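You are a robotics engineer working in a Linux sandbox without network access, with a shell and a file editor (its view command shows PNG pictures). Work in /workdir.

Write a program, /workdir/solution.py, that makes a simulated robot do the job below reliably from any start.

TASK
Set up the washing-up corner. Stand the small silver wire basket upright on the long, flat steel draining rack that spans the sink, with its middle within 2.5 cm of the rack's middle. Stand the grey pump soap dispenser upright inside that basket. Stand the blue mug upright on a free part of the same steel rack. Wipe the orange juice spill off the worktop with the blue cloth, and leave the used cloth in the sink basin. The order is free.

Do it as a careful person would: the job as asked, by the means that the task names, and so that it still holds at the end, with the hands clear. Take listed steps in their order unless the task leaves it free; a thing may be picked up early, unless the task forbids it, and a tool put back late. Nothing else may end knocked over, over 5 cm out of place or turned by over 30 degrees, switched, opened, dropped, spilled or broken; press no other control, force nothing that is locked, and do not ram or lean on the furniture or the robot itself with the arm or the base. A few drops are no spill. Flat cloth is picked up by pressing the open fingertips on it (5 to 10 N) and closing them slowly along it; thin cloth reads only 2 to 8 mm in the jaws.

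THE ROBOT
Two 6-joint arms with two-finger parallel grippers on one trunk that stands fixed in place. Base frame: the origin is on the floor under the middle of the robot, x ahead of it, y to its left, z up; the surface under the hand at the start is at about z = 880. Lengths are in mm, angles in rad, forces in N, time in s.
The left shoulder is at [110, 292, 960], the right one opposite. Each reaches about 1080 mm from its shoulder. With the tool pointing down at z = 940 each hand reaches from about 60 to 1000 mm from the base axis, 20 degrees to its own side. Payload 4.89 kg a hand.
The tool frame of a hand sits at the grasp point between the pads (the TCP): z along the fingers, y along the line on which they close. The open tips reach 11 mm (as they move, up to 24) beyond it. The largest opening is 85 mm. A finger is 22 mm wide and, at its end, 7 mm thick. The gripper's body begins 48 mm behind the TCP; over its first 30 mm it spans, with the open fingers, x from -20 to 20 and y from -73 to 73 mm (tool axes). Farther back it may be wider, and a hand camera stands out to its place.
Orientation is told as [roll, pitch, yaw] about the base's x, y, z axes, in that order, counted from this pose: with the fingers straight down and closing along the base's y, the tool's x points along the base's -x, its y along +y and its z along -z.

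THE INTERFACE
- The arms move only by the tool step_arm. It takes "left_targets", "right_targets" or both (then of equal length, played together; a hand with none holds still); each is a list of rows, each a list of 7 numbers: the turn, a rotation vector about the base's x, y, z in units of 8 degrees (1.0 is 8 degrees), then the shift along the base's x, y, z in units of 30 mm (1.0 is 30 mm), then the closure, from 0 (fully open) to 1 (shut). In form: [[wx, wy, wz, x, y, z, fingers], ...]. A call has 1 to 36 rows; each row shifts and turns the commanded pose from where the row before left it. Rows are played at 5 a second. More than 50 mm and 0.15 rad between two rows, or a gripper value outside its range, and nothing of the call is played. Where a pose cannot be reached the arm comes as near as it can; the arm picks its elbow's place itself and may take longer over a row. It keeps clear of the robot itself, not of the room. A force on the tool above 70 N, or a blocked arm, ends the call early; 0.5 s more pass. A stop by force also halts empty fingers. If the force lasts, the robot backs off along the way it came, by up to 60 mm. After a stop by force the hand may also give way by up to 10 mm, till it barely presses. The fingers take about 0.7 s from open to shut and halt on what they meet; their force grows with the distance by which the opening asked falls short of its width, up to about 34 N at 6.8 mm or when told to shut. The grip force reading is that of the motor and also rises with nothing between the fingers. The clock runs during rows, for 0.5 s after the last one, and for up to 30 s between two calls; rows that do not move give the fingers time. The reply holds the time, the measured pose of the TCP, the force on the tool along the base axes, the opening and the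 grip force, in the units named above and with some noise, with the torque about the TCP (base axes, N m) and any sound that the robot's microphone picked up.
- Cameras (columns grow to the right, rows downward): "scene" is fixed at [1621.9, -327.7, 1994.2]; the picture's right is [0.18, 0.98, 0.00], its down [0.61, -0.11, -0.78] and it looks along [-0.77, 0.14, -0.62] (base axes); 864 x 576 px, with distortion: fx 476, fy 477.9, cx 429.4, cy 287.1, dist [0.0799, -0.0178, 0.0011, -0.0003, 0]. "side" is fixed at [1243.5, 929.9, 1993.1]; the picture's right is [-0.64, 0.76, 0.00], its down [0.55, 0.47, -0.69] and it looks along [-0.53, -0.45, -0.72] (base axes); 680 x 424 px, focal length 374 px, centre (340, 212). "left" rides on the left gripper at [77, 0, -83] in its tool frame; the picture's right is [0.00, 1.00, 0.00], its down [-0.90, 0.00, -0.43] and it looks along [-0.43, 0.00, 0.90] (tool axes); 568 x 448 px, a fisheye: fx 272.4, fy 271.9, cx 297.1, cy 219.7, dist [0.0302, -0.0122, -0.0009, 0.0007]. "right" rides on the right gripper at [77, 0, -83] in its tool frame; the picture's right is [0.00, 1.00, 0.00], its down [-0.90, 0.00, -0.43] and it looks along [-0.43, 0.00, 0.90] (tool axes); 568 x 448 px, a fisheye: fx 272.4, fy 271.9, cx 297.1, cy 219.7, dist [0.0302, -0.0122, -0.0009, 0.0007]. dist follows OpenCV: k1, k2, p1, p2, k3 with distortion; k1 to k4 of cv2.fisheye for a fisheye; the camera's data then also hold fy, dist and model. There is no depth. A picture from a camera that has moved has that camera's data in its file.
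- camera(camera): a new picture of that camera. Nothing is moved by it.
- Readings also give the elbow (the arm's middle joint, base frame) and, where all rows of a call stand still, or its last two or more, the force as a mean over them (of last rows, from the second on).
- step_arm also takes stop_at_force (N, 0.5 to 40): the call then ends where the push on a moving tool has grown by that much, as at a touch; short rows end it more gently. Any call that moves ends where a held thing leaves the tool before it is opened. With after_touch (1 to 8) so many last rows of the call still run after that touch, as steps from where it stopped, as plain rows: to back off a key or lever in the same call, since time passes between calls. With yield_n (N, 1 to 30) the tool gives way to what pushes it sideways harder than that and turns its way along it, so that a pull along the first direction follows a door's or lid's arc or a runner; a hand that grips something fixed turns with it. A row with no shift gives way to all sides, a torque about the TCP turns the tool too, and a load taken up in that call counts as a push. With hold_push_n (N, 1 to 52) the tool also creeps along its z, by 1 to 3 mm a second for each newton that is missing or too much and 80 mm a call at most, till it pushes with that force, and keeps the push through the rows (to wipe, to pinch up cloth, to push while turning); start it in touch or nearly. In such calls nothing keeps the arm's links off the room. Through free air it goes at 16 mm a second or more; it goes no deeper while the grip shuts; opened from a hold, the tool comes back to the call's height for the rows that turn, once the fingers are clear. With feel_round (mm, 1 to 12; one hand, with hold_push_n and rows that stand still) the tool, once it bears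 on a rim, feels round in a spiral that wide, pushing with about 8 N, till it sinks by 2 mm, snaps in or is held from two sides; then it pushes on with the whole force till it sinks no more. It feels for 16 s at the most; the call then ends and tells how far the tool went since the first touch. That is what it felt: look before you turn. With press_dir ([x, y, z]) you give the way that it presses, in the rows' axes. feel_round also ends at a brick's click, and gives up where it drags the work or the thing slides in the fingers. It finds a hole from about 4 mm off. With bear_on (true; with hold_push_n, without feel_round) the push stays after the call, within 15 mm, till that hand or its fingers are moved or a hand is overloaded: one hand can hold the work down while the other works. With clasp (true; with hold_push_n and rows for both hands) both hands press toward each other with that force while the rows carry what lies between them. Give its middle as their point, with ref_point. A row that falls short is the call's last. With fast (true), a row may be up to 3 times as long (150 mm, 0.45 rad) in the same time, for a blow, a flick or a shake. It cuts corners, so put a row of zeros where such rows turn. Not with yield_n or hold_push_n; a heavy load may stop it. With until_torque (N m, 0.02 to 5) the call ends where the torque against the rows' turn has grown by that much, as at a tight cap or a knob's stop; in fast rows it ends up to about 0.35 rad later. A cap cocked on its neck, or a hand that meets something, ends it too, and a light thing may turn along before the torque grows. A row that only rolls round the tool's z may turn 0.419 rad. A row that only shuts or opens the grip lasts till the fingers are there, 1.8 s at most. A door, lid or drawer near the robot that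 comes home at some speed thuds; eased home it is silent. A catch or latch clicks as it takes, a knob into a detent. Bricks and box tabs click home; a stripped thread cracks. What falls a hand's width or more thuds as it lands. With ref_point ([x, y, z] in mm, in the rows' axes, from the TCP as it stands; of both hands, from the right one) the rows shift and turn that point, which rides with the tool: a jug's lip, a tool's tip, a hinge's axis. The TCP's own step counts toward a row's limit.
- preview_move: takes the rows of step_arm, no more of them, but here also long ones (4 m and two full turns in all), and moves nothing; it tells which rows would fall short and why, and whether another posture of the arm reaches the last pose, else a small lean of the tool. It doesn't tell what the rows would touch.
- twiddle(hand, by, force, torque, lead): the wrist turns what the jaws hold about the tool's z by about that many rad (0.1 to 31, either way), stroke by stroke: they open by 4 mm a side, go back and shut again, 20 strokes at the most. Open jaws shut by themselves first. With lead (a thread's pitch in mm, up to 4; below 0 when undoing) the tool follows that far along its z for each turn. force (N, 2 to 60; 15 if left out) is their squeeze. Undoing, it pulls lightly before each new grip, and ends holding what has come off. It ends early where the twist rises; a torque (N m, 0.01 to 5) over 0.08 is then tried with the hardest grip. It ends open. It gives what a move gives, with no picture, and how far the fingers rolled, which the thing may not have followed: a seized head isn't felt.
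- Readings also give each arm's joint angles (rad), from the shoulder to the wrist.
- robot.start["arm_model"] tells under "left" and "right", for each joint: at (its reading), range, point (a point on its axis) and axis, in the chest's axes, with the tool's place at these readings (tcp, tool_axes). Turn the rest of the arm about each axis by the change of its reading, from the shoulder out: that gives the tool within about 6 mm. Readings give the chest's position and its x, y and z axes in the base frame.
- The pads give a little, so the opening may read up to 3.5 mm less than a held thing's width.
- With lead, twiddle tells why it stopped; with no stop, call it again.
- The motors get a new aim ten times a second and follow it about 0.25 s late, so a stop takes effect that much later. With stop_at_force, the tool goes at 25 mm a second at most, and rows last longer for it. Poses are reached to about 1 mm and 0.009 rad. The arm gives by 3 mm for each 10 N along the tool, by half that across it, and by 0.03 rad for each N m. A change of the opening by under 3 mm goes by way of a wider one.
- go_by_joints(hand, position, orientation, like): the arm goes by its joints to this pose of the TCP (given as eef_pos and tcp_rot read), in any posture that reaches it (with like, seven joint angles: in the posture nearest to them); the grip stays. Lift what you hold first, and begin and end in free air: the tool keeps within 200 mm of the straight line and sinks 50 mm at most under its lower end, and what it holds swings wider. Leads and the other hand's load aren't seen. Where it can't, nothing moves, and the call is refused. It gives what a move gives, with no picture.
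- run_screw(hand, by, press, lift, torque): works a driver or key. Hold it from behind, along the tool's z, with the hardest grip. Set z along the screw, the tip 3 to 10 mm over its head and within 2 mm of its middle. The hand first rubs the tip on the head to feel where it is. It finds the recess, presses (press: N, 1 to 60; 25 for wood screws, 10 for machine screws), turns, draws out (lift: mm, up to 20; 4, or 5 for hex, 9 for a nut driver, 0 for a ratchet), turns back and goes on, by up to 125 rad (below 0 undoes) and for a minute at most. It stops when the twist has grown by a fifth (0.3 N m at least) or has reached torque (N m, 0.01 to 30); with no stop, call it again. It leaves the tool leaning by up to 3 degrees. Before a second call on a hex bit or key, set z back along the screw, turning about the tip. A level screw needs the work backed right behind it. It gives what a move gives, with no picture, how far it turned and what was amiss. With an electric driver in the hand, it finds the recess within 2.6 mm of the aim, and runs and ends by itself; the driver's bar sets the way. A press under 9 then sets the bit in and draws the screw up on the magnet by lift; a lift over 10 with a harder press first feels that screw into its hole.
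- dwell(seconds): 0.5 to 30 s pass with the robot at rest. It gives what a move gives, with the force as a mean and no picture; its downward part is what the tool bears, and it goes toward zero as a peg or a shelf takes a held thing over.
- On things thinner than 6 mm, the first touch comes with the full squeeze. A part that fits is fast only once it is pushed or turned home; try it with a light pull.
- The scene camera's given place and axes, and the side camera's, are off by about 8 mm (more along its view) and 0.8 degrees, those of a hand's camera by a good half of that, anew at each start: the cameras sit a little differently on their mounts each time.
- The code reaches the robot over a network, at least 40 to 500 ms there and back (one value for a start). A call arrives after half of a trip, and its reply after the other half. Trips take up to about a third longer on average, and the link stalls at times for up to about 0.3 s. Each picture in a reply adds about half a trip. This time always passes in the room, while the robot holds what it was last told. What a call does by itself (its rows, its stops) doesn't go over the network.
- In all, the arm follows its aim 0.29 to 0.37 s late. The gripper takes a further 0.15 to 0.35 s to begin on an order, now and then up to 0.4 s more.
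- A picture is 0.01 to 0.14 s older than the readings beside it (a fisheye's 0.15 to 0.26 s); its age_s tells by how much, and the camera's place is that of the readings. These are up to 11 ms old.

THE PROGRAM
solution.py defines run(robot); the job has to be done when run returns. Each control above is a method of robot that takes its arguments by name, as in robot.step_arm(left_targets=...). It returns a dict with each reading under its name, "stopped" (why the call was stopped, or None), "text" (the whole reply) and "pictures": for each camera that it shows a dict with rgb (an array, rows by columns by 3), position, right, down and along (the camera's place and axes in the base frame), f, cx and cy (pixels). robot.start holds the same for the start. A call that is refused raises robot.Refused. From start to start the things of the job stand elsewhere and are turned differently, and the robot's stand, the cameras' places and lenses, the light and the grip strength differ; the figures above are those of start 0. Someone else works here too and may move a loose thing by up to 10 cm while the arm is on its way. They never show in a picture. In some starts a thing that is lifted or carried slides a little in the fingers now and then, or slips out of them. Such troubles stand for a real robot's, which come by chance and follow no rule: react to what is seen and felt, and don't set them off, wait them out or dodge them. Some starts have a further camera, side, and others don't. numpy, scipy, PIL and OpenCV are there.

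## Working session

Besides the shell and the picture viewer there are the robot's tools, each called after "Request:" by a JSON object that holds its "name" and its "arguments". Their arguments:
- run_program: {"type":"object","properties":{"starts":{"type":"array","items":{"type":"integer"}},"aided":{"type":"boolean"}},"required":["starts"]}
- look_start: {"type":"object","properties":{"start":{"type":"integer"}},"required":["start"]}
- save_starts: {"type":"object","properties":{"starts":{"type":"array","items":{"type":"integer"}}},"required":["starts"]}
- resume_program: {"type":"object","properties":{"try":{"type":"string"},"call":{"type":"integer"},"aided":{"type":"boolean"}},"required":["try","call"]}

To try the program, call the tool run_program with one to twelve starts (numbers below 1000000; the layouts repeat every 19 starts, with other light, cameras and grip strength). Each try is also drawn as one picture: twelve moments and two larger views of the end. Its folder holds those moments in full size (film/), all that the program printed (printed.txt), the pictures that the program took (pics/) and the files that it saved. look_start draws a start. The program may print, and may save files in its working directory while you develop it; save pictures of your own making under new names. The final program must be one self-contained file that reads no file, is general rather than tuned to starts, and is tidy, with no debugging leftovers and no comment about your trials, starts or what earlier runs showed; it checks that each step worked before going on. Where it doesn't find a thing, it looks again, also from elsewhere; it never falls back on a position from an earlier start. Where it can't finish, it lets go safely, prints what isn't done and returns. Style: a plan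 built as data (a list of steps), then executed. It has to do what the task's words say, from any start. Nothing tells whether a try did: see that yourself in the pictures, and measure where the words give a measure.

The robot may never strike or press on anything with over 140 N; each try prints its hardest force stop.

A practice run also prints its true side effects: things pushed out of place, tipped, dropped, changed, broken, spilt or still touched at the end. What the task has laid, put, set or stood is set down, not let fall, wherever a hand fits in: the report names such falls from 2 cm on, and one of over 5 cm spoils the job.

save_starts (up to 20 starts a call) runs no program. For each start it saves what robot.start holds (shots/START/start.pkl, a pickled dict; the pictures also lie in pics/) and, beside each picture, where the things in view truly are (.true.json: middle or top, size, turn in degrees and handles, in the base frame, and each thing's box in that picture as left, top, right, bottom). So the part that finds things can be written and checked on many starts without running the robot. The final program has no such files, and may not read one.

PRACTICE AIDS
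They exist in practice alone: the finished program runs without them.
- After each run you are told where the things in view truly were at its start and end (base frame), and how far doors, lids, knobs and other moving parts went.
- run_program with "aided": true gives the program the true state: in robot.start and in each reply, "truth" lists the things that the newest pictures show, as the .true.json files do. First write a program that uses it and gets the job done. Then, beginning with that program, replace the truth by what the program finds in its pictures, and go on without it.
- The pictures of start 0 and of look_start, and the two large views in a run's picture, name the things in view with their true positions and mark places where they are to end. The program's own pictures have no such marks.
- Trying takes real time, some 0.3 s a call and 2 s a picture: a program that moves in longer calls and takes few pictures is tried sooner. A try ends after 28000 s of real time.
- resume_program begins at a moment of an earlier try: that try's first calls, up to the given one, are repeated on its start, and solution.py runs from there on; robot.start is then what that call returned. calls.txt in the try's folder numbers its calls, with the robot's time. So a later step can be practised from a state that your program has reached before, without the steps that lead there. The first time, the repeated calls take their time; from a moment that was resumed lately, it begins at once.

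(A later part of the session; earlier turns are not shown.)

```bash
cd /workdir; wc -l solution.py; sed -n 1,330p solution.py
```

```text
1274 solution.py
"""Set up the washing-up corner: basket on the rack, soap dispenser in the basket,
mug on the rack, spill wiped off, cloth in the sink.

The left arm does the work. Rigid things are found by fitting line models to the
pictures of its hand camera, the cloth and the spill by their colour.
Lengths are in mm and angles in degrees. A pose is a 4 x 4 matrix, in the base frame
unless another is named.
"""
from dataclasses import dataclass
from functools import cached_property
from itertools import combinations, dropwhile, product

import cv2
import numpy as np
from scipy import ndimage
from scipy.optimize import least_squares
from scipy.spatial.transform import Rotation

WORKTOP = 880.0
RACK_FLOOR = WORKTOP - 31
BASIN_FLOOR = WORKTOP - 197
CLOTH_HEIGHT = 14                 # of the lying cloth, over its floor
CARRY_HEIGHT = WORKTOP + 80       # of the foot of a carried thing
SAFE_HEIGHT = WORKTOP + 310       # of the hand, over all that stands on the worktop
WORK_AREA = ((240, -380), (1050, 760))
SINK_AREA = ((450, 250), (950, 760))
STRAY = 110                       # how far round its last place a thing is looked for first

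UP = np.array([0.0, 0.0, 1.0])
FINGERS_DOWN = np.diag([-1.0, 1.0, -1.0, 1.0])
BLURS = (4, 3, 2, 2, 1.5, 1, 1, 1, 0.7, 0.7)


class Setback(Exception):
    """Something went wrong that another attempt may mend."""


# ---------------------------------------------------------------- geometry

def shift(x=0.0, y=0.0, z=0.0):
    pose = np.eye(4)
    pose[:3, 3] = x, y, z
    return pose


def turn(axis, degrees):
    pose = np.eye(4)
    pose[:3, :3] = Rotation.from_euler(axis, degrees, degrees=True).as_matrix()
    return pose


def nudges(steps):
    """Poses from rows of a shift and a rotation vector."""
    steps = np.atleast_2d(steps)
    poses = np.tile(np.eye(4), (len(steps), 1, 1))
    poses[:, :3, :3] = Rotation.from_rotvec(steps[:, 3:], degrees=True).as_matrix()
    poses[:, :3, 3] = steps[:, :3]
    return poses


def inv(pose):
    return np.linalg.inv(pose)


def place_of(pose):
    return pose[:3, 3]


def apply(pose, points):
    """The points in the outer frame of one pose, or of each of several."""
    offset = pose[:, None, :3, 3] if pose.ndim > 2 else pose[:3, 3]
    return np.asarray(points, float) @ np.swapaxes(pose[..., :3, :3], -1, -2) + offset


def yaw_of(pose):
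    return np.degrees(np.arctan2(-pose[0, 1], pose[1, 1]))


def tilt_of(pose):
    return np.degrees(np.arccos(np.clip(pose[2, 2], -1, 1)))


def rotation_between(start, end):
    return Rotation.from_matrix(end[:3, :3] @ start[:3, :3].T).as_rotvec(degrees=True)


def gap(a, b):
    """Distance and angle between two poses."""
    return np.linalg.norm(place_of(a) - place_of(b)), np.linalg.norm(rotation_between(a, b))


def between(start, end, pace):
    """Poses on the straight way to `end`, at most `pace` apart; the yaw never passes through 180."""
    spin = yaw_of(end) - yaw_of(start)
    tip = rotation_between(start, turn('z', -spin) @ end)
    count = int(max(gap(start, end)[0] / pace, (abs(spin) + np.linalg.norm(tip)) / (0.17 * pace))) + 1
    poses = []
    for part in np.arange(1, count + 1) / count:
        pose = turn('z', part * spin) @ nudges([0, 0, 0, *(part * tip)])[0] @ start
        pose[:3, 3] = (1 - part) * place_of(start) + part * place_of(end)
        poses.append(pose)
    return poses


def at_height(pose, z):
    return shift(z=z - pose[2, 3]) @ pose


def around(place, reach):
    return np.asarray(place[:2]) - reach, np.asarray(place[:2]) + reach


def hand_pose(place, yaw=0.0, lean=0.0):
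    """Fingers down, leaning so that they point away from the camera's side of the hand."""
    return shift(*place) @ turn('z', yaw) @ turn('y', -lean) @ FINGERS_DOWN


# ---------------------------------------------------------------- pictures

class View:
    """One picture of the hand camera and the pose of the hand that took it."""

    def __init__(self, picture, hand, opening, mount):
        self.picture, self.rgb = picture, np.ascontiguousarray(picture['rgb'])
        self.focal = np.array([picture['f'], picture['fy']])
        self.centre = np.array([picture['cx'], picture['cy']])
        self.dist = np.asarray(picture['dist'], float)
        self.hand, self.opening, self.mount = hand, opening, mount
        self.fields = {}

    @property
    def camera(self):
        return self.hand @ self.mount

    def bend(self, angle):
        a2, k = angle * angle, self.dist
        return 1 + a2 * (k[0] + a2 * (k[1] + a2 * (k[2] + a2 * k[3])))

    def project(self, points, pose=np.eye(4)):
        c = apply(inv(self.camera) @ pose, points)
        r = np.hypot(c[..., 0], c[..., 1]) + 1e-9
        angle = np.minimum(np.arctan2(r, c[..., 2]), 1.5)
        return c[..., :2] * (angle * self.bend(angle) / r)[..., None] * self.focal + self.centre

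    def ray(self, pixel):
        """The unit ray through a pixel, in the camera's own axes."""
        xy = (pixel - self.centre) / self.focal
        bent = angle = np.linalg.norm(xy) + 1e-9
        for _ in range(6):
            angle = bent / self.bend(angle)
        return np.r_[xy * np.sin(angle) / bent, np.cos(angle)]

    @staticmethod
    def sample(image, pixels):
        grid = pixels.reshape(-1, pixels.shape[-2], 2).astype(np.float32)
        return cv2.remap(image, grid, None, cv2.INTER_LINEAR).reshape(pixels.shape[:-1] + image.shape[2:])

    def cover(self, mask, points, pose):
        cv2.fillConvexPoly(mask, cv2.convexHull(self.project(points, pose).astype(np.int32)), 0)

    @cached_property
    def clear(self):
        """1 where the picture shows the room, 0 on the gripper and outside the lens."""
        mask = np.zeros(self.rgb.shape[:2], np.float32)
        cv2.circle(mask, tuple(int(c) for c in self.centre), int(1.1 * self.focal[0]), 1, -1)
        for part in gripper_parts(self.opening):
            self.cover(mask, part, self.hand)
        return cv2.erode(mask, np.ones((7, 7)), borderValue=0)

    @cached_property
    def legible(self):
        """Like `clear`, but also 0 in glare."""
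        shaded = cv2.dilate((self.rgb.min(2) < 251).astype(np.float32), np.ones((3, 3)))
        return self.clear * cv2.GaussianBlur(shaded, (0, 0), 1)

    def with_mask(self, mask):
        other = View(self.picture, self.hand, self.opening, self.mount)
        other.clear = mask
        return other

    def without(self, points, pose):
        """This view with the hull of these points blanked out."""
        mask = np.ones_like(self.clear)
        self.cover(mask, points, pose)
        return self.with_mask(self.clear * cv2.erode(mask, np.ones((9, 9))))

    def lines(self, blur):
        """The doubled direction of the edge at each pixel, of a length up to 1."""
        if blur not in self.fields:
            self.fields[blur] = cv2.GaussianBlur(edge_field(self.rgb) * self.clear[..., None], (0, 0), blur)
        return self.fields[blur]

    @cached_property
    def balanced(self):
        """Red, green and blue, scaled so that the pale worktop is 1 in each; glare stays white."""
        rgb = cv2.GaussianBlur(self.rgb.astype(np.float32), (0, 0), 0.8)
        seen = rgb[self.clear > 0]
        grey = seen[(seen.max(1) < 250) & (seen.min(1) > 0.72 * seen.max(1))]
        pale = grey[grey.mean(1) >= np.median(grey.mean(1))]
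        cast = np.median(pale / pale.mean(1, keepdims=True), 0)
        level = np.float32(np.percentile(seen.mean(1), 70))
        return np.moveaxis(np.minimum(rgb / cast, 255 / cast.max()) / level, -1, 0)

    @cached_property
    def blue(self):
        r, g, b = self.balanced
        return np.clip(((b - r) / (b + 0.1) - 0.1) / 0.1, 0, 1) * (b > g - 0.01) * self.clear

    @cached_property
    def orange(self):
        """Yellow counts too where the red is overexposed."""
        r, g, b = self.balanced
        hue = (g - b) / np.maximum(r - b, 1e-3)
        fitting = (hue > 0.25) & ((hue < 0.8) | (self.rgb[..., 0] > 245))
        return np.clip(((r - b) / (r + 0.1) - 0.13) / 0.1, 0, 1) * fitting * self.clear

    @cached_property
    def pale(self):
        r, _, b = self.balanced
        return (r > 0.5) * (np.abs(r - b) < 0.12) * self.clear


def gripper_parts(opening):
    """Corner points of the gripper's convex parts, in the tool frame."""
    def slab(depth, outline):
        return np.array([(x, y, z) for y, z in outline for x in (-depth, depth)], float)

    y = opening / 2
    tip = np.sqrt(57.0 ** 2 - (y - 5) ** 2) - 33.4
    finger = slab(10, [(y, tip), (y + 8.5, tip), (y + 14, tip - 20), (y + 14, tip - 40), (y, tip - 40)])
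    knuckle = slab(19.5, [(y + 3, tip - 43), (y + 13, tip - 41), (y + 32, tip - 54), (y + 33, tip - 70),
                          (60, -62), (42, -90), (5, -84)])
    palm = slab(32, [(-29, -63), (29, -63), (40, -100), (-40, -100)])
    return [part * (1, side, 1) for part in (finger, knuckle) for side in (1, -1)] + [palm]


def edge_field(rgb):
    """Doubled edge directions; faint edges count for more near white, where the camera flattens them."""
    image = cv2.GaussianBlur(rgb.astype(np.float32), (0, 0), 0.7)
    gx, gy = (cv2.Sobel(image, cv2.CV_32F, *order) / 8 for order in ((1, 0), (0, 1)))
    xx, yy, xy = (gx * gx).mean(2), (gy * gy).mean(2), (gx * gy).mean(2)
    grain = np.interp(image.mean(2), (0, 150, 250), (1, 2, 0.7)).astype(np.float32)
    scale = (np.sqrt(xx + yy) + 2 * grain) * np.sqrt(xx + yy + grain ** 2)
    return np.dstack([yy - xx, -2 * xy]) / scale[..., None]


class Map:
    """A level grid over an area; rows run along y and columns along x."""

    def __init__(self, area, cell):
        self.low, self.cell = np.asarray(area[0], float), cell
        self.x, self.y = np.meshgrid(*(np.arange(area[0][i], area[1][i], cell) for i in (0, 1)))

    def pixels(self, view, z):
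        return view.project(np.dstack([self.x, self.y, np.full(self.x.shape, z)]))

    def place(self, column_row):
        return self.low + self.cell * np.asarray(column_row, float)

    def places(self, mask):
        return np.column_stack([self.x[mask], self.y[mask]])

    def share(self, views, colour, z):
        """How much of this colour the views that see a cell show there."""
        total, seen = 0.0, 0.0
        for view in views:
            pixels = self.pixels(view, z)
            total, seen = total + view.sample(getattr(view, colour), pixels), seen + view.sample(view.clear, pixels)
        return total / np.maximum(seen, min(2, len(views)))


@dataclass
class Patch:
    """A level patch of colour: the middle of the widest circle in it, and its cells."""
    middle: np.ndarray
    cells: np.ndarray = None


def widest_patch(views, colour, area, z, least_radius):
    """The patch of this colour with the widest circle in it, or None if that is too small."""
    grid = Map(area, 3.0)
    mask = ndimage.binary_closing(grid.share(views, colour, z) > 0.7, iterations=2)
    depth = ndimage.distance_transform_edt(mask)
    deepest = np.unravel_index(ndimage.gaussian_filter(depth, 2).argmax(), depth.shape)
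    if grid.cell * depth[deepest] < least_radius:
        return None
    labels = ndimage.label(mask)[0]
    return Patch(np.r_[grid.place(deepest[::-1]), z], grid.places(mask & (labels == labels[deepest])))


# ---------------------------------------------------------------- the things

def edge(path, faces=((0, 0, 0), (0, 0, 0)), spacing=6.0):
    """Samples along a path: point, step, and the normals of the two faces that show it (0: a wire)."""
    path = np.asarray(path, float)
    run = np.r_[0, np.cumsum(np.linalg.norm(np.diff(path, axis=0), axis=1))]
    stops = np.linspace(0, run[-1], max(2, round(run[-1] / spacing)) + 1)
    marks = np.column_stack([np.interp(stops, run, axis) for axis in path.T])
    return np.concatenate([((marks[1:] + marks[:-1]) / 2)[:, None], np.diff(marks, axis=0)[:, None],
                           np.tile(faces, (len(marks) - 1, 1, 1))], 1)


def ring(half_x, half_y, radius, z, face=0, spacing=6.0):
    """A level rounded rectangle: a wire (face 0), or the border of a top (1) or bottom (-1) face."""
    path = [(sx * (half_x - radius) + radius * np.cos(a), sy * (half_y - radius) + radius * np.sin(a), z)
            for k, (sx, sy) in enumerate([(1, 1), (-1, 1), (-1, -1), (1, -1)])
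            for a in np.radians(np.linspace(90 * k, 90 * k + 90, 10))]
    samples = edge(path + path[:1], spacing=spacing)
    samples[:, 2], samples[:, 3] = abs(face) * np.cross(samples[:, 1], UP), face * UP
    return samples


def circle(radius, z, face):
    return ring(radius, radius, radius, z, face, spacing=4.0)


class Lines:
    """Edges, wires and the sides of upright cylinders (radius, bottom, top)."""

    def __init__(self, *edges, cylinders=()):
        self.samples, self.cylinders = np.concatenate(edges), cylinders
        self.points = self.samples[:, 0]

    def seen_from(self, eye):
        """Points and steps of the lines that an eye at this place sees."""
        facing = np.einsum('nkj,nj->nk', self.samples[:, 2:], eye - self.points).max(1) >= 0
        lines, distance = [self.samples[facing]], np.hypot(*eye[:2])
        for (radius, bottom, top), side in product(self.cylinders, (-1, 1)):
            if distance > radius:
                a = np.arctan2(eye[1], eye[0]) + side * np.arccos(radius / distance)
```

```bash
cd /workdir; sed -n 330,760p solution.py
```

```text
                a = np.arctan2(eye[1], eye[0]) + side * np.arccos(radius / distance)
                lines.append(edge([(radius * np.cos(a), radius * np.sin(a), z) for z in (bottom, top)]))
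        lines = np.concatenate(lines)
        return lines[:, 0], lines[:, 1]


@dataclass(eq=False)
class Thing:
    """A rigid thing, described in a frame at the middle of its foot."""
    name: str
    body: Lines
    period: int                   # the turn after which the body looks the same
    least_support: float
    mark: Lines = None            # the part that tells how it is turned
    blue_wall: Lines = None       # where it must look blue
    grasps: tuple = ()            # a pose of the hand and its cost
    opening: float = 85.0         # of the fingers on their way in and out
    standoffs: tuple = (70, 47)   # where on that way the hand stops to look
    widths: tuple = (0, 0)        # what the fingers read while they hold it
    play: float = 0.0             # how far it can wobble across the pads
    weight: float = 0.0           # N

    @cached_property
    def points(self):
        return np.concatenate([part.points for part in (self.body, self.mark) if part])


RACK = Thing(
    'draining rack', period=180, least_support=0.2,
    body=Lines(ring(257.5, 83.5, 35, 28, spacing=10),
               *(edge([(x, -half, z), (x, half, z)], spacing=5)
                 for end, half, z in ((283, 80, 36), (257.5, 48, 28)) for x in (-end, end)),
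               *(edge([(-150, y, 1), (150, y, 1)], spacing=20) for y in 19.1 * np.arange(-2.5, 3))))

BASKET = Thing(
    'wire basket', period=180, least_support=0.21,
    body=Lines(*(ring(72.5 + out, 38.5 + out, 15 + out, 87) for out in (-2, 0, 2)),
               ring(70, 38, 15, 66.5), ring(67.5, 35, 15, 25),
               *(edge([(-70, y, 82), (-65, y, 14), (-57, y, 1), (57, y, 1), (65, y, 14), (70, y, 82)])
                 for y in (-19.5, 0, 19.5)),
               *(edge([(x, -36, 82), (x, -33, 14), (x, -27, 1), (x, 27, 1), (x, 33, 14), (x, 36, 82)])
                 for x in (-39, 0, 39))),
    mark=Lines(*(edge([(x, 41, z), (x, 50, z)], spacing=2) for x, z in ((38, 87), (38, 24), (-50, 87), (-50, 30)))),
    grasps=tuple((hand_pose((x, y, 72), yaw), abs(x) + 0.1 * yaw + 5 * (y < 0))
                 for x, y, yaw in product((0, -19, 19), (36.5, -36.5), (0, 180))),
    opening=38, widths=(2, 10), play=1.5, weight=0.9)

DISPENSER = Thing(
    'soap dispenser', period=90, least_support=0.28,
    body=Lines(ring(29, 29, 4, 138.5, 1), ring(28.5, 28.5, 4, 0, -1), circle(16, 161, 1), circle(13, 200, 1),
               *(edge([(28.3 * x, 28.3 * y, 3), (28.3 * x, 28.3 * y, 135)], [(x, 0, 0), (0, y, 0)])
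                 for x, y in product((-1, 1), repeat=2)),
               cylinders=[(16, 143, 160)]),
    mark=Lines(*(edge([(16, y, 197), (44, y, 192)], spacing=2) for y in (-3, 3))),
    grasps=tuple((turn('z', yaw) @ hand_pose((-10, 0, 117), lean=45), 0) for yaw in (0, 90, -90)),
    standoffs=(165, 90, 50), widths=(52, 64), weight=2.4)

MUG = Thing(
    'mug', period=5, least_support=0.33,
    body=Lines(circle(39, 94, 1), circle(35.5, 94.5, 1), circle(38, 0, -1), cylinders=[(38.5, 4, 92)]),
    mark=Lines(edge([(50, 0, 81), (65, 0, 75), (74, 0, 59), (73, 0, 41), (63, 0, 26), (50, 0, 20)], spacing=3)),
    blue_wall=Lines(circle(36, 20, -1), circle(36, 45, -1)),
    grasps=tuple((hand_pose((0, 0, 64), yaw + back, lean), 0.15 * abs(yaw) + lean)
                 for yaw, back, lean in product(range(-48, 49, 12), (0, 180), (0, 15, 30))),
    widths=(72, 82), weight=3.0)

THINGS = (RACK, BASKET, DISPENSER, MUG)

# The fittings round the sink, in the rack's frame: a blue flask, the ledge behind the worktop,
# the shelf over the rack's far end and the row of bottles. Only their tops matter to the hand.
FLASK = apply(shift(188, -295), np.concatenate([circle(38, z, 0)[::3, 0] for z in (31, 261)]))
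FITTINGS = np.concatenate([FLASK] + [edge(path, spacing=20)[:, 0] for path in (
    [(263, -900, 236), (263, 400, 236)], [(303, -900, 236), (303, 400, 236)],
    [(263, 50, 280), (88, 50, 280), (88, 135, 280), (263, 135, 280)],
    [(263, -360, 260), (138, -360, 260), (138, -900, 260)])])

OPEN_FINGERS = Lines(*(
    edge(np.multiply(path, (1, side, 1)), spacing=1.5) for side in (-1, 1) for path in (
        [(-9.9, 42.5, -26), (-9.9, 42.5, 9.5), (8.9, 42.5, 9.5)],
        [(8.9, 45.5, 9.5), (8.9, 51, 9.5), (8.9, 51, -26), (8.9, 45.5, -26), (8.9, 45.5, 9.5)])))


# ---------------------------------------------------------------- fitting line models

def tally(lines, views, poses, blur):
    """For each pose, in pixels: the edge found along the lines, the lines in view, and all lines."""
    found, seen, total = 0.0, 0.0, 0.0
    for view in views:
        points, steps = lines.seen_from(apply(inv(poses[0]), place_of(view.camera)))
        pixels = view.project(points, poses)
        dx, dy = np.moveaxis(10 * (view.project(points + steps / 10, poses) - pixels), -1, 0)
        field, length = view.sample(view.lines(blur), pixels), np.hypot(dx, dy) + 1e-6
        found = found + ((field[..., 0] * (dx * dx - dy * dy) + field[..., 1] * 2 * dx * dy) / length).sum(1)
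        seen, total = seen + (length * view.sample(view.legible, pixels)).sum(1), total + length.sum(1)
    return found, seen, total


def merit(lines, views, poses, blur):
    """Lines on an edge count for a pose, bare ones against it, hidden ones not at all."""
    found, seen, _ = tally(lines, views, poses, blur)
    return found - 0.14 / np.sqrt(blur) * seen


def support(lines, views, pose):
    """How well the pictures' edges run along the lines in view, from 0 to 1."""
    found, seen, total = np.ravel(tally(lines, views, pose[None], BLURS[-1]))
    return found / (0.8 * seen + 0.2 * total)


def refine(lines, views, pose, spread, frame=np.eye(4), blurs=BLURS):
    """The best pose near this one; `spread` gives the freedom to shift and turn in the thing's `frame`."""
    random, count = np.random.default_rng(0), 20 * np.count_nonzero(spread) + 10
    for blur, scale in zip(blurs, np.geomspace(1, 0.04, len(blurs))):
        steps = random.normal(size=(count, 6)) * spread * scale * random.uniform(0.3, 1.2, (count, 1))
        steps[0] = 0
        poses = pose @ frame @ nudges(steps) @ inv(frame)
        pose = poses[merit(lines, views, poses, blur).argmax()]
    return pose


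def candidates(thing, views, area, floor, count=8):
    """The upright poses on this floor at which the thing's level lines match best."""
    points, steps = thing.body.points, thing.body.samples[:, 1]
    margin = np.linalg.norm(points[:, :2], axis=1).max() + 10
    padded = np.subtract(area[0], margin), np.add(area[1], margin)
    fine, grid = Map(padded, 2.0), Map(padded, 4.0)
    size = int(margin / grid.cell)
    yaws = np.arange(0, thing.period, min(10, 800 / margin))
    scores = np.zeros((len(yaws),) + grid.x.shape, np.float32)
    level, layers = np.abs(steps[:, 2]) < 0.01, np.round(points[:, 2] / 14)
    for layer in np.unique(layers[level]):
        chosen = level & (layers == layer)
        field, seen = 0.0, 0.0
        for view in views:
            pixels = fine.pixels(view, floor + points[chosen, 2].mean())
            clear = view.sample(view.clear, pixels)[..., None]
            field, seen = field + edge_field(view.sample(view.rgb, pixels)) * clear, seen + clear
        field = cv2.GaussianBlur(field / np.maximum(seen, min(2, len(views))), (0, 0), 1.5)[::2, ::2]
        for score, spin in zip(scores, np.exp(1j * np.radians(yaws))):
            spots, ways = spin * (points[chosen] @ (1, 1j, 0)), spin * (steps[chosen] @ (1, 1j, 0))
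            cells = np.round(spots / grid.cell) + size * (1 + 1j)
            kernel = np.zeros((2 * size + 1,) * 2, np.complex64)
            np.add.at(kernel, (cells.imag.astype(int), cells.real.astype(int)), (ways / np.abs(ways)) ** 2)
            for channel, part in enumerate((kernel.real, kernel.imag)):
                score += cv2.filter2D(field[..., channel], -1, part, borderType=cv2.BORDER_CONSTANT)
    scores *= np.pad(np.ones(np.subtract(grid.x.shape, 2 * size), np.float32), size)
    peaks = np.argwhere((scores == ndimage.maximum_filter(scores, (3, 5, 5), mode='wrap')) & (scores > 0))
    peaks = peaks[np.argsort(-scores[tuple(peaks.T)])[:count]]
    return [shift(*grid.place((u, v)), floor) @ turn('z', yaws[k]) for k, v, u in peaks]


def blueness(lines, views, pose):
    """The share of blue on those of the lines that are in view; near a half if few are."""
    blue, seen = 4.0, 8.0
    for view in views:
        points, _ = lines.seen_from(apply(inv(pose), place_of(view.camera)))
        if len(points):
            pixels = view.project(points, pose)
            blue, seen = blue + view.sample(view.blue, pixels).sum(), seen + view.sample(view.clear, pixels).sum()
    return blue / seen


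def best_fit(thing, views, poses, believed=None):
    """The most convincing of these rough poses, refined on its floor, or None; a believed one needs less."""
    spin = 0 if thing.period < 10 else min(4, 300 / np.abs(thing.points[:, :2]).max())
    best, best_score = None, thing.least_support
    for rough in poses if believed is None else [*poses, believed]:
        pose = refine(thing.body, views, rough, (4, 4, 0, 0, 0, spin))
        score = support(thing.body, views, pose) * (1.3 if rough is believed else 1.0)
        if score > best_score and (thing.blue_wall is None or blueness(thing.blue_wall, views, pose) > 0.2):
            best, best_score = pose, score
    return best


def orient(thing, views, pose):
    """The pose, turned till the thing's mark is where the pictures show it, or else away from the robot."""
    poses = np.array([pose @ turn('z', yaw) for yaw in range(0, 360, thing.period)])
    if thing.mark is None:
        return poses[poses[:, 0, 0].argmax()]
    if thing.blue_wall:
        views = [view.without(thing.body.points, pose) for view in views]
        scores = [blueness(thing.mark, views, turned) for turned in poses]
        return poses[ndimage.gaussian_filter1d(scores, 1.5, mode='wrap').argmax()]
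    return max(poses, key=lambda turned: support(thing.mark, views, turned))


def fit_in_hand(thing, view, expected):
    """The pose of a held thing, which may have slid along the pads or swung between them."""
    pads, play = inv(expected) @ view.hand, thing.play
    steps = np.random.default_rng(0).normal(size=(1500, 6)) * (16, 0, 20, 2 * play, 12, 0)
    steps[0] = 0
    poses = view.hand @ nudges(steps) @ inv(pads)
    starts = [expected, *poses[np.argsort(-merit(thing.body, [view], poses, 5))[:6]]]
    fits = [refine(thing.body, [view], pose, (4, play, 4, play, 3, play), pads) for pose in starts]
    return max(fits, key=lambda pose: merit(thing.body, [view], pose[None], 1)[0] * (1 - sum(gap(pose, expected)) / 500))


# ---------------------------------------------------------------- camera calibration

def mount_by_fingers(view):
    """The camera's pose on the hand, shifted till the open fingers show where they are."""
    whole = [view.with_mask(np.ones_like(view.clear))]
    fits = [refine(OPEN_FINGERS, whole, view.hand @ shift(*offset), (4, 4, 4, 0, 0, 0), blurs=(6, 4) + BLURS)
            for offset in product((-4, 4), repeat=3)]
    pose = max(fits, key=lambda fit: support(OPEN_FINGERS, whole, fit))
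    return inv(pose) @ view.camera if support(OPEN_FINGERS, whole, pose) > 0.5 else view.mount


def mount_by_corners(views):
    """The camera's pose on the hand, turned about the fingers till corners seen in two views meet."""
    pairs, rays = matching_corners(views)
    hands = np.array([view.hand for view in views])

    def turned(angles):
        return nudges([0, 0, 0, *angles])[0] @ views[0].mount

    def misfit(angles):
        cameras = (hands @ turned(angles))[pairs]
        normals = np.cross(*np.einsum('nkij,nkj->kni', cameras[..., :3, :3], rays))
        baselines = cameras[:, 1, :3, 3] - cameras[:, 0, :3, 3]
        return np.r_[(baselines * normals).sum(1) / np.linalg.norm(normals, axis=1), angles]

    best = np.zeros(3)
    for scale in (3.0, 1.0, 0.4) if len(pairs) >= 40 else ():
        best = least_squares(misfit, best, loss='cauchy', f_scale=scale).x
    return turned(best)


def matching_corners(views, patch=8, reach=13):
    """Pairs of views that show the same corner on the worktop, and their rays to it."""
    grid, z, rim = Map(WORK_AREA, 1.3), WORKTOP + 5, patch + reach
    flat, usable, pairs, rays = [], [], [], []
    for view in views:
        pixels = grid.pixels(view, z)
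        flat.append(view.sample(cv2.cvtColor(view.rgb, cv2.COLOR_RGB2GRAY).astype(np.float32), pixels))
        usable.append(cv2.erode((view.sample(view.clear, pixels) > 0.99).astype(np.uint8),
                                np.ones((2 * rim + 3,) * 2), borderValue=0))
    for i, j in combinations(range(len(views)), 2):
        corners = cv2.goodFeaturesToTrack(flat[i], 250, 0.004, 7, mask=usable[i] & usable[j], blockSize=7)
        for u, v in [] if corners is None else corners[:, 0].astype(int):
            peak = sharp_peak(cv2.matchTemplate(flat[j][v - rim:v + rim + 1, u - rim:u + rim + 1],
                                                flat[i][v - patch:v + patch + 1, u - patch:u + patch + 1],
                                                cv2.TM_CCOEFF_NORMED))
            if peak is not None:
                pairs.append((i, j))
                rays.append([view.ray(view.project([*grid.place(cell), z]))
                             for view, cell in ((views[i], (u, v)), (views[j], peak - reach + (u, v)))])
    return np.array(pairs), np.array(rays)


def sharp_peak(fit):
    """Column and row of a high peak that falls off to all sides, else None."""
    _, best, _, (u, v) = cv2.minMaxLoc(fit)
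    if best < 0.85 or not (0 < u < fit.shape[1] - 1 and 0 < v < fit.shape[0] - 1):
        return None
    p = fit[v - 1:v + 2, u - 1:u + 2].astype(float)
    mixed = (p[0, 0] + p[2, 2] - p[0, 2] - p[2, 0]) / 4
    curve = np.array([[p[1, 0] + p[1, 2] - 2 * best, mixed], [mixed, p[0, 1] + p[2, 1] - 2 * best]])
    steep, shallow = np.linalg.eigvalsh(curve)
    if shallow > min(-0.01, 0.15 * steep):
        return None
    return np.array([u, v]) - np.linalg.solve(curve, [(p[1, 2] - p[1, 0]) / 2, (p[2, 1] - p[0, 1]) / 2])


# ---------------------------------------------------------------- the arm

class Arm:
    """One arm, moved to poses; every move starts from the pose that was last read."""

    def __init__(self, robot, side):
        self.robot, self.side, self.closure = robot, side, 0.0
        self.note(robot.start)
        picture = robot.start['pictures'][side]
        camera = shift(*picture['position'])
        camera[:3, :3] = Rotation.from_matrix(np.transpose([picture[k] for k in ('right', 'down', 'along')])).as_matrix()
        self.mount = inv(self.pose) @ camera

    def note(self, reply):
        self.reply = reply
        self.pose = shift(*reply[f'{self.side}_eef_pos'])
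        self.pose[:3, :3] = Rotation.from_euler('xyz', reply[f'{self.side}_tcp_rot']).as_matrix() @ FINGERS_DOWN[:3, :3]
        self.opening = reply[f'{self.side}_grip_width']

    def rows(self, poses):
        """Rows that lead from the present pose through these."""
        return [[*map(float, rotation_between(a, b) / 8), *map(float, (place_of(b) - place_of(a)) / 30), self.closure]
                for a, b in zip([self.pose, *poses], poses)]

    def send(self, control, rows, **options):
        try:
            return control(**{f'{self.side}_targets': rows}, **options)
        except self.robot.Refused as refusal:
            raise Setback(str(refusal)) from refusal

    def play(self, rows, **options):
        """Plays the rows; True if a touch that was asked for ended them."""
        for first in range(0, len(rows), 36):
            self.note(self.send(self.robot.step_arm, rows[first:first + 36], **options))
            stopped = self.reply['stopped']
            if stopped and 'stop_at_force' in options and 'as much as was asked' in stopped:
                return True
            if stopped:
                raise Setback(stopped)
        return False

    def move(self, pose, pace=45):
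        if max(gap(self.pose, pose)) > 0.5:
            self.play(self.rows(between(self.pose, pose, pace) + [pose]))

    def settle(self, pose):
        """Moves there and takes out what error is left."""
        for _ in range(3):
            if max(gap(self.pose, pose)) > 0.7:
                self.move(pose, 20)
        if max(gap(self.pose, pose)) > 4:
            raise Setback('the hand does not get where it should')

    def feel(self, pose, force, pace=5):
        """Moves slowly; True if it touched something on the way."""
        return self.play(self.rows(between(self.pose, pose, pace)), stop_at_force=force)

    def approach(self, pose):
        """Goes there slowly, through what ought to be free air."""
        start = self.pose
        if self.feel(pose, 7, pace=10):
            self.move(start, 20)
            raise Setback('the hand met something on its way')

    def rise(self):
        self.move(at_height(self.pose, max(self.pose[2, 3], SAFE_HEIGHT)))

    def travel(self, pose):
        """Goes there over the top of everything."""
        self.rise()
        self.move(at_height(pose, max(pose[2, 3], SAFE_HEIGHT)))
        self.move(pose)

    def reaches(self, *poses):
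        way = [step for a, b in zip([self.pose, *poses], poses) for step in between(a, b, 400)]
        return 'every row is in reach' in self.send(self.robot.preview_move, self.rows(way))['text']

    def grip(self, opening):
        self.closure = float(1 - opening / 85)
        self.play(self.rows([self.pose]))

    def pinch(self, force):
        """Shuts the fingers slowly while their tips press on what lies under them."""
        closures = [self.closure] * 3 + [*np.linspace(self.closure, 1, 11)[1:], 1, 1]
        self.closure = 1.0
        self.play([[0.0] * 6 + [float(closure)] for closure in closures], hold_push_n=force)

    def load(self):
        """The weight that hangs on the hand, in N."""
        self.play(self.rows([self.pose] * 8))
        return -self.reply[f'{self.side}_mean force'][2]

    def look(self):
        picture = self.robot.camera(camera=self.side)['pictures'][self.side]
        return View(picture, self.pose, self.opening, self.mount)

    def viewpoint(self, place, yaw, slant, height=WORKTOP + 420):
        """A pose from which the camera sees this place over the fingers, looking `slant` off the plumb line."""
        back = (height - place[2]) * np.tan(np.radians(slant))
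        camera = apply(shift(*place[:2], height) @ turn('z', yaw), (-back, 0, 0))
        pose = hand_pose((0, 0, 0), yaw, slant - 15)
        return shift(*camera - apply(pose, place_of(self.mount))) @ pose


def hand_balls(opening):
    """Centres and radii of balls that hold the hand, in the tool frame."""
    y = opening / 2
    fingers = [(0, side * out, z, radius) for side in (-1, 1)
               for out, z, radius in ((y + 3, 5, 11), (y + 4, -15, 12), (y + 13, -42, 20), (45, -68, 21))]
    return np.array(fingers + [(0, 0, z, 45) for z in (-105, -145, -190, -240)] + [(45, 0, -115, 28), (80, 0, -100, 28)])


def clearance(balls, poses, columns):
    """How near the forearm and the balls, carried through these poses, come to columns given by their tops."""
    poses = np.array(poses)
    forearm = apply(poses, [(0, 0, -242)]) + (-128, 92, 0)
    offsets = np.concatenate([apply(poses, balls[:, :3]), forearm], 1)[..., None, :] - columns
    offsets[..., 2] = np.maximum(offsets[..., 2], 0)
    return (np.linalg.norm(offsets, axis=-1) - np.r_[balls[:, 3], 65][:, None]).min(initial=np.inf)


def crowding(balls, poses, columns):
    """A cost that grows fast as the clearance falls under 35 mm."""
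    return max(0.0, 35 - clearance(balls, poses, columns)) ** 2 / 4


# ---------------------------------------------------------------- what is where

class Scene:
    """Where the things were last seen, and the looking that keeps this true."""

    SURVEY = (((440, 520), 0, -15), ((670, 430), 0, -25), ((640, 200), -45, -10),
              ((450, 190), -90, 0), ((480, -30), -90, -25), ((430, -80), 0, -15))
    SURVEY_SHIFTS = ((0, 0), (-70, 90), (-60, -30))

    def __init__(self, arm):
        self.arm, self.surveys = arm, 0
        self.poses, self.patches = {}, {'cloth': None, 'spill': None}
        self.doubted = None           # a thing that may well not be where it is noted

    def complete(self):
        return all(thing in self.poses for thing in THINGS) and all(self.patches.values())

    def survey(self):
        """Looks over the whole worktop, each time from other places, for whatever is missing."""
        offset, views = self.SURVEY_SHIFTS[self.surveys % len(self.SURVEY_SHIFTS)], []
        for place, yaw, lean in self.SURVEY:
            self.arm.travel(hand_pose((*np.add(place, offset), WORKTOP + 350), yaw, lean))
            views.append(self.arm.look())
        if not self.surveys:
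            views = self.remount(views, mount_by_fingers(views[0]))
            views = self.remount(views, mount_by_corners(views))
        self.surveys += 1
        for thing in THINGS:
            if thing not in self.poses:
                self.search(thing, views, SINK_AREA if thing is RACK else WORK_AREA)
        if not self.patches['cloth']:
            self.search_cloth(views, WORK_AREA, WORKTOP + CLOTH_HEIGHT)
        if not self.patches['spill']:
            self.patches['spill'] = widest_patch(views, 'orange', WORK_AREA, WORKTOP, least_radius=15)

    def remount(self, views, mount):
        self.arm.mount = mount
        return [View(view.picture, view.hand, view.opening, mount) for view in views]

    def within(self, thing, place, half_size, middle=(0, 0)):
        """Whether a place lies in a rectangle that is given in a thing's frame."""
```

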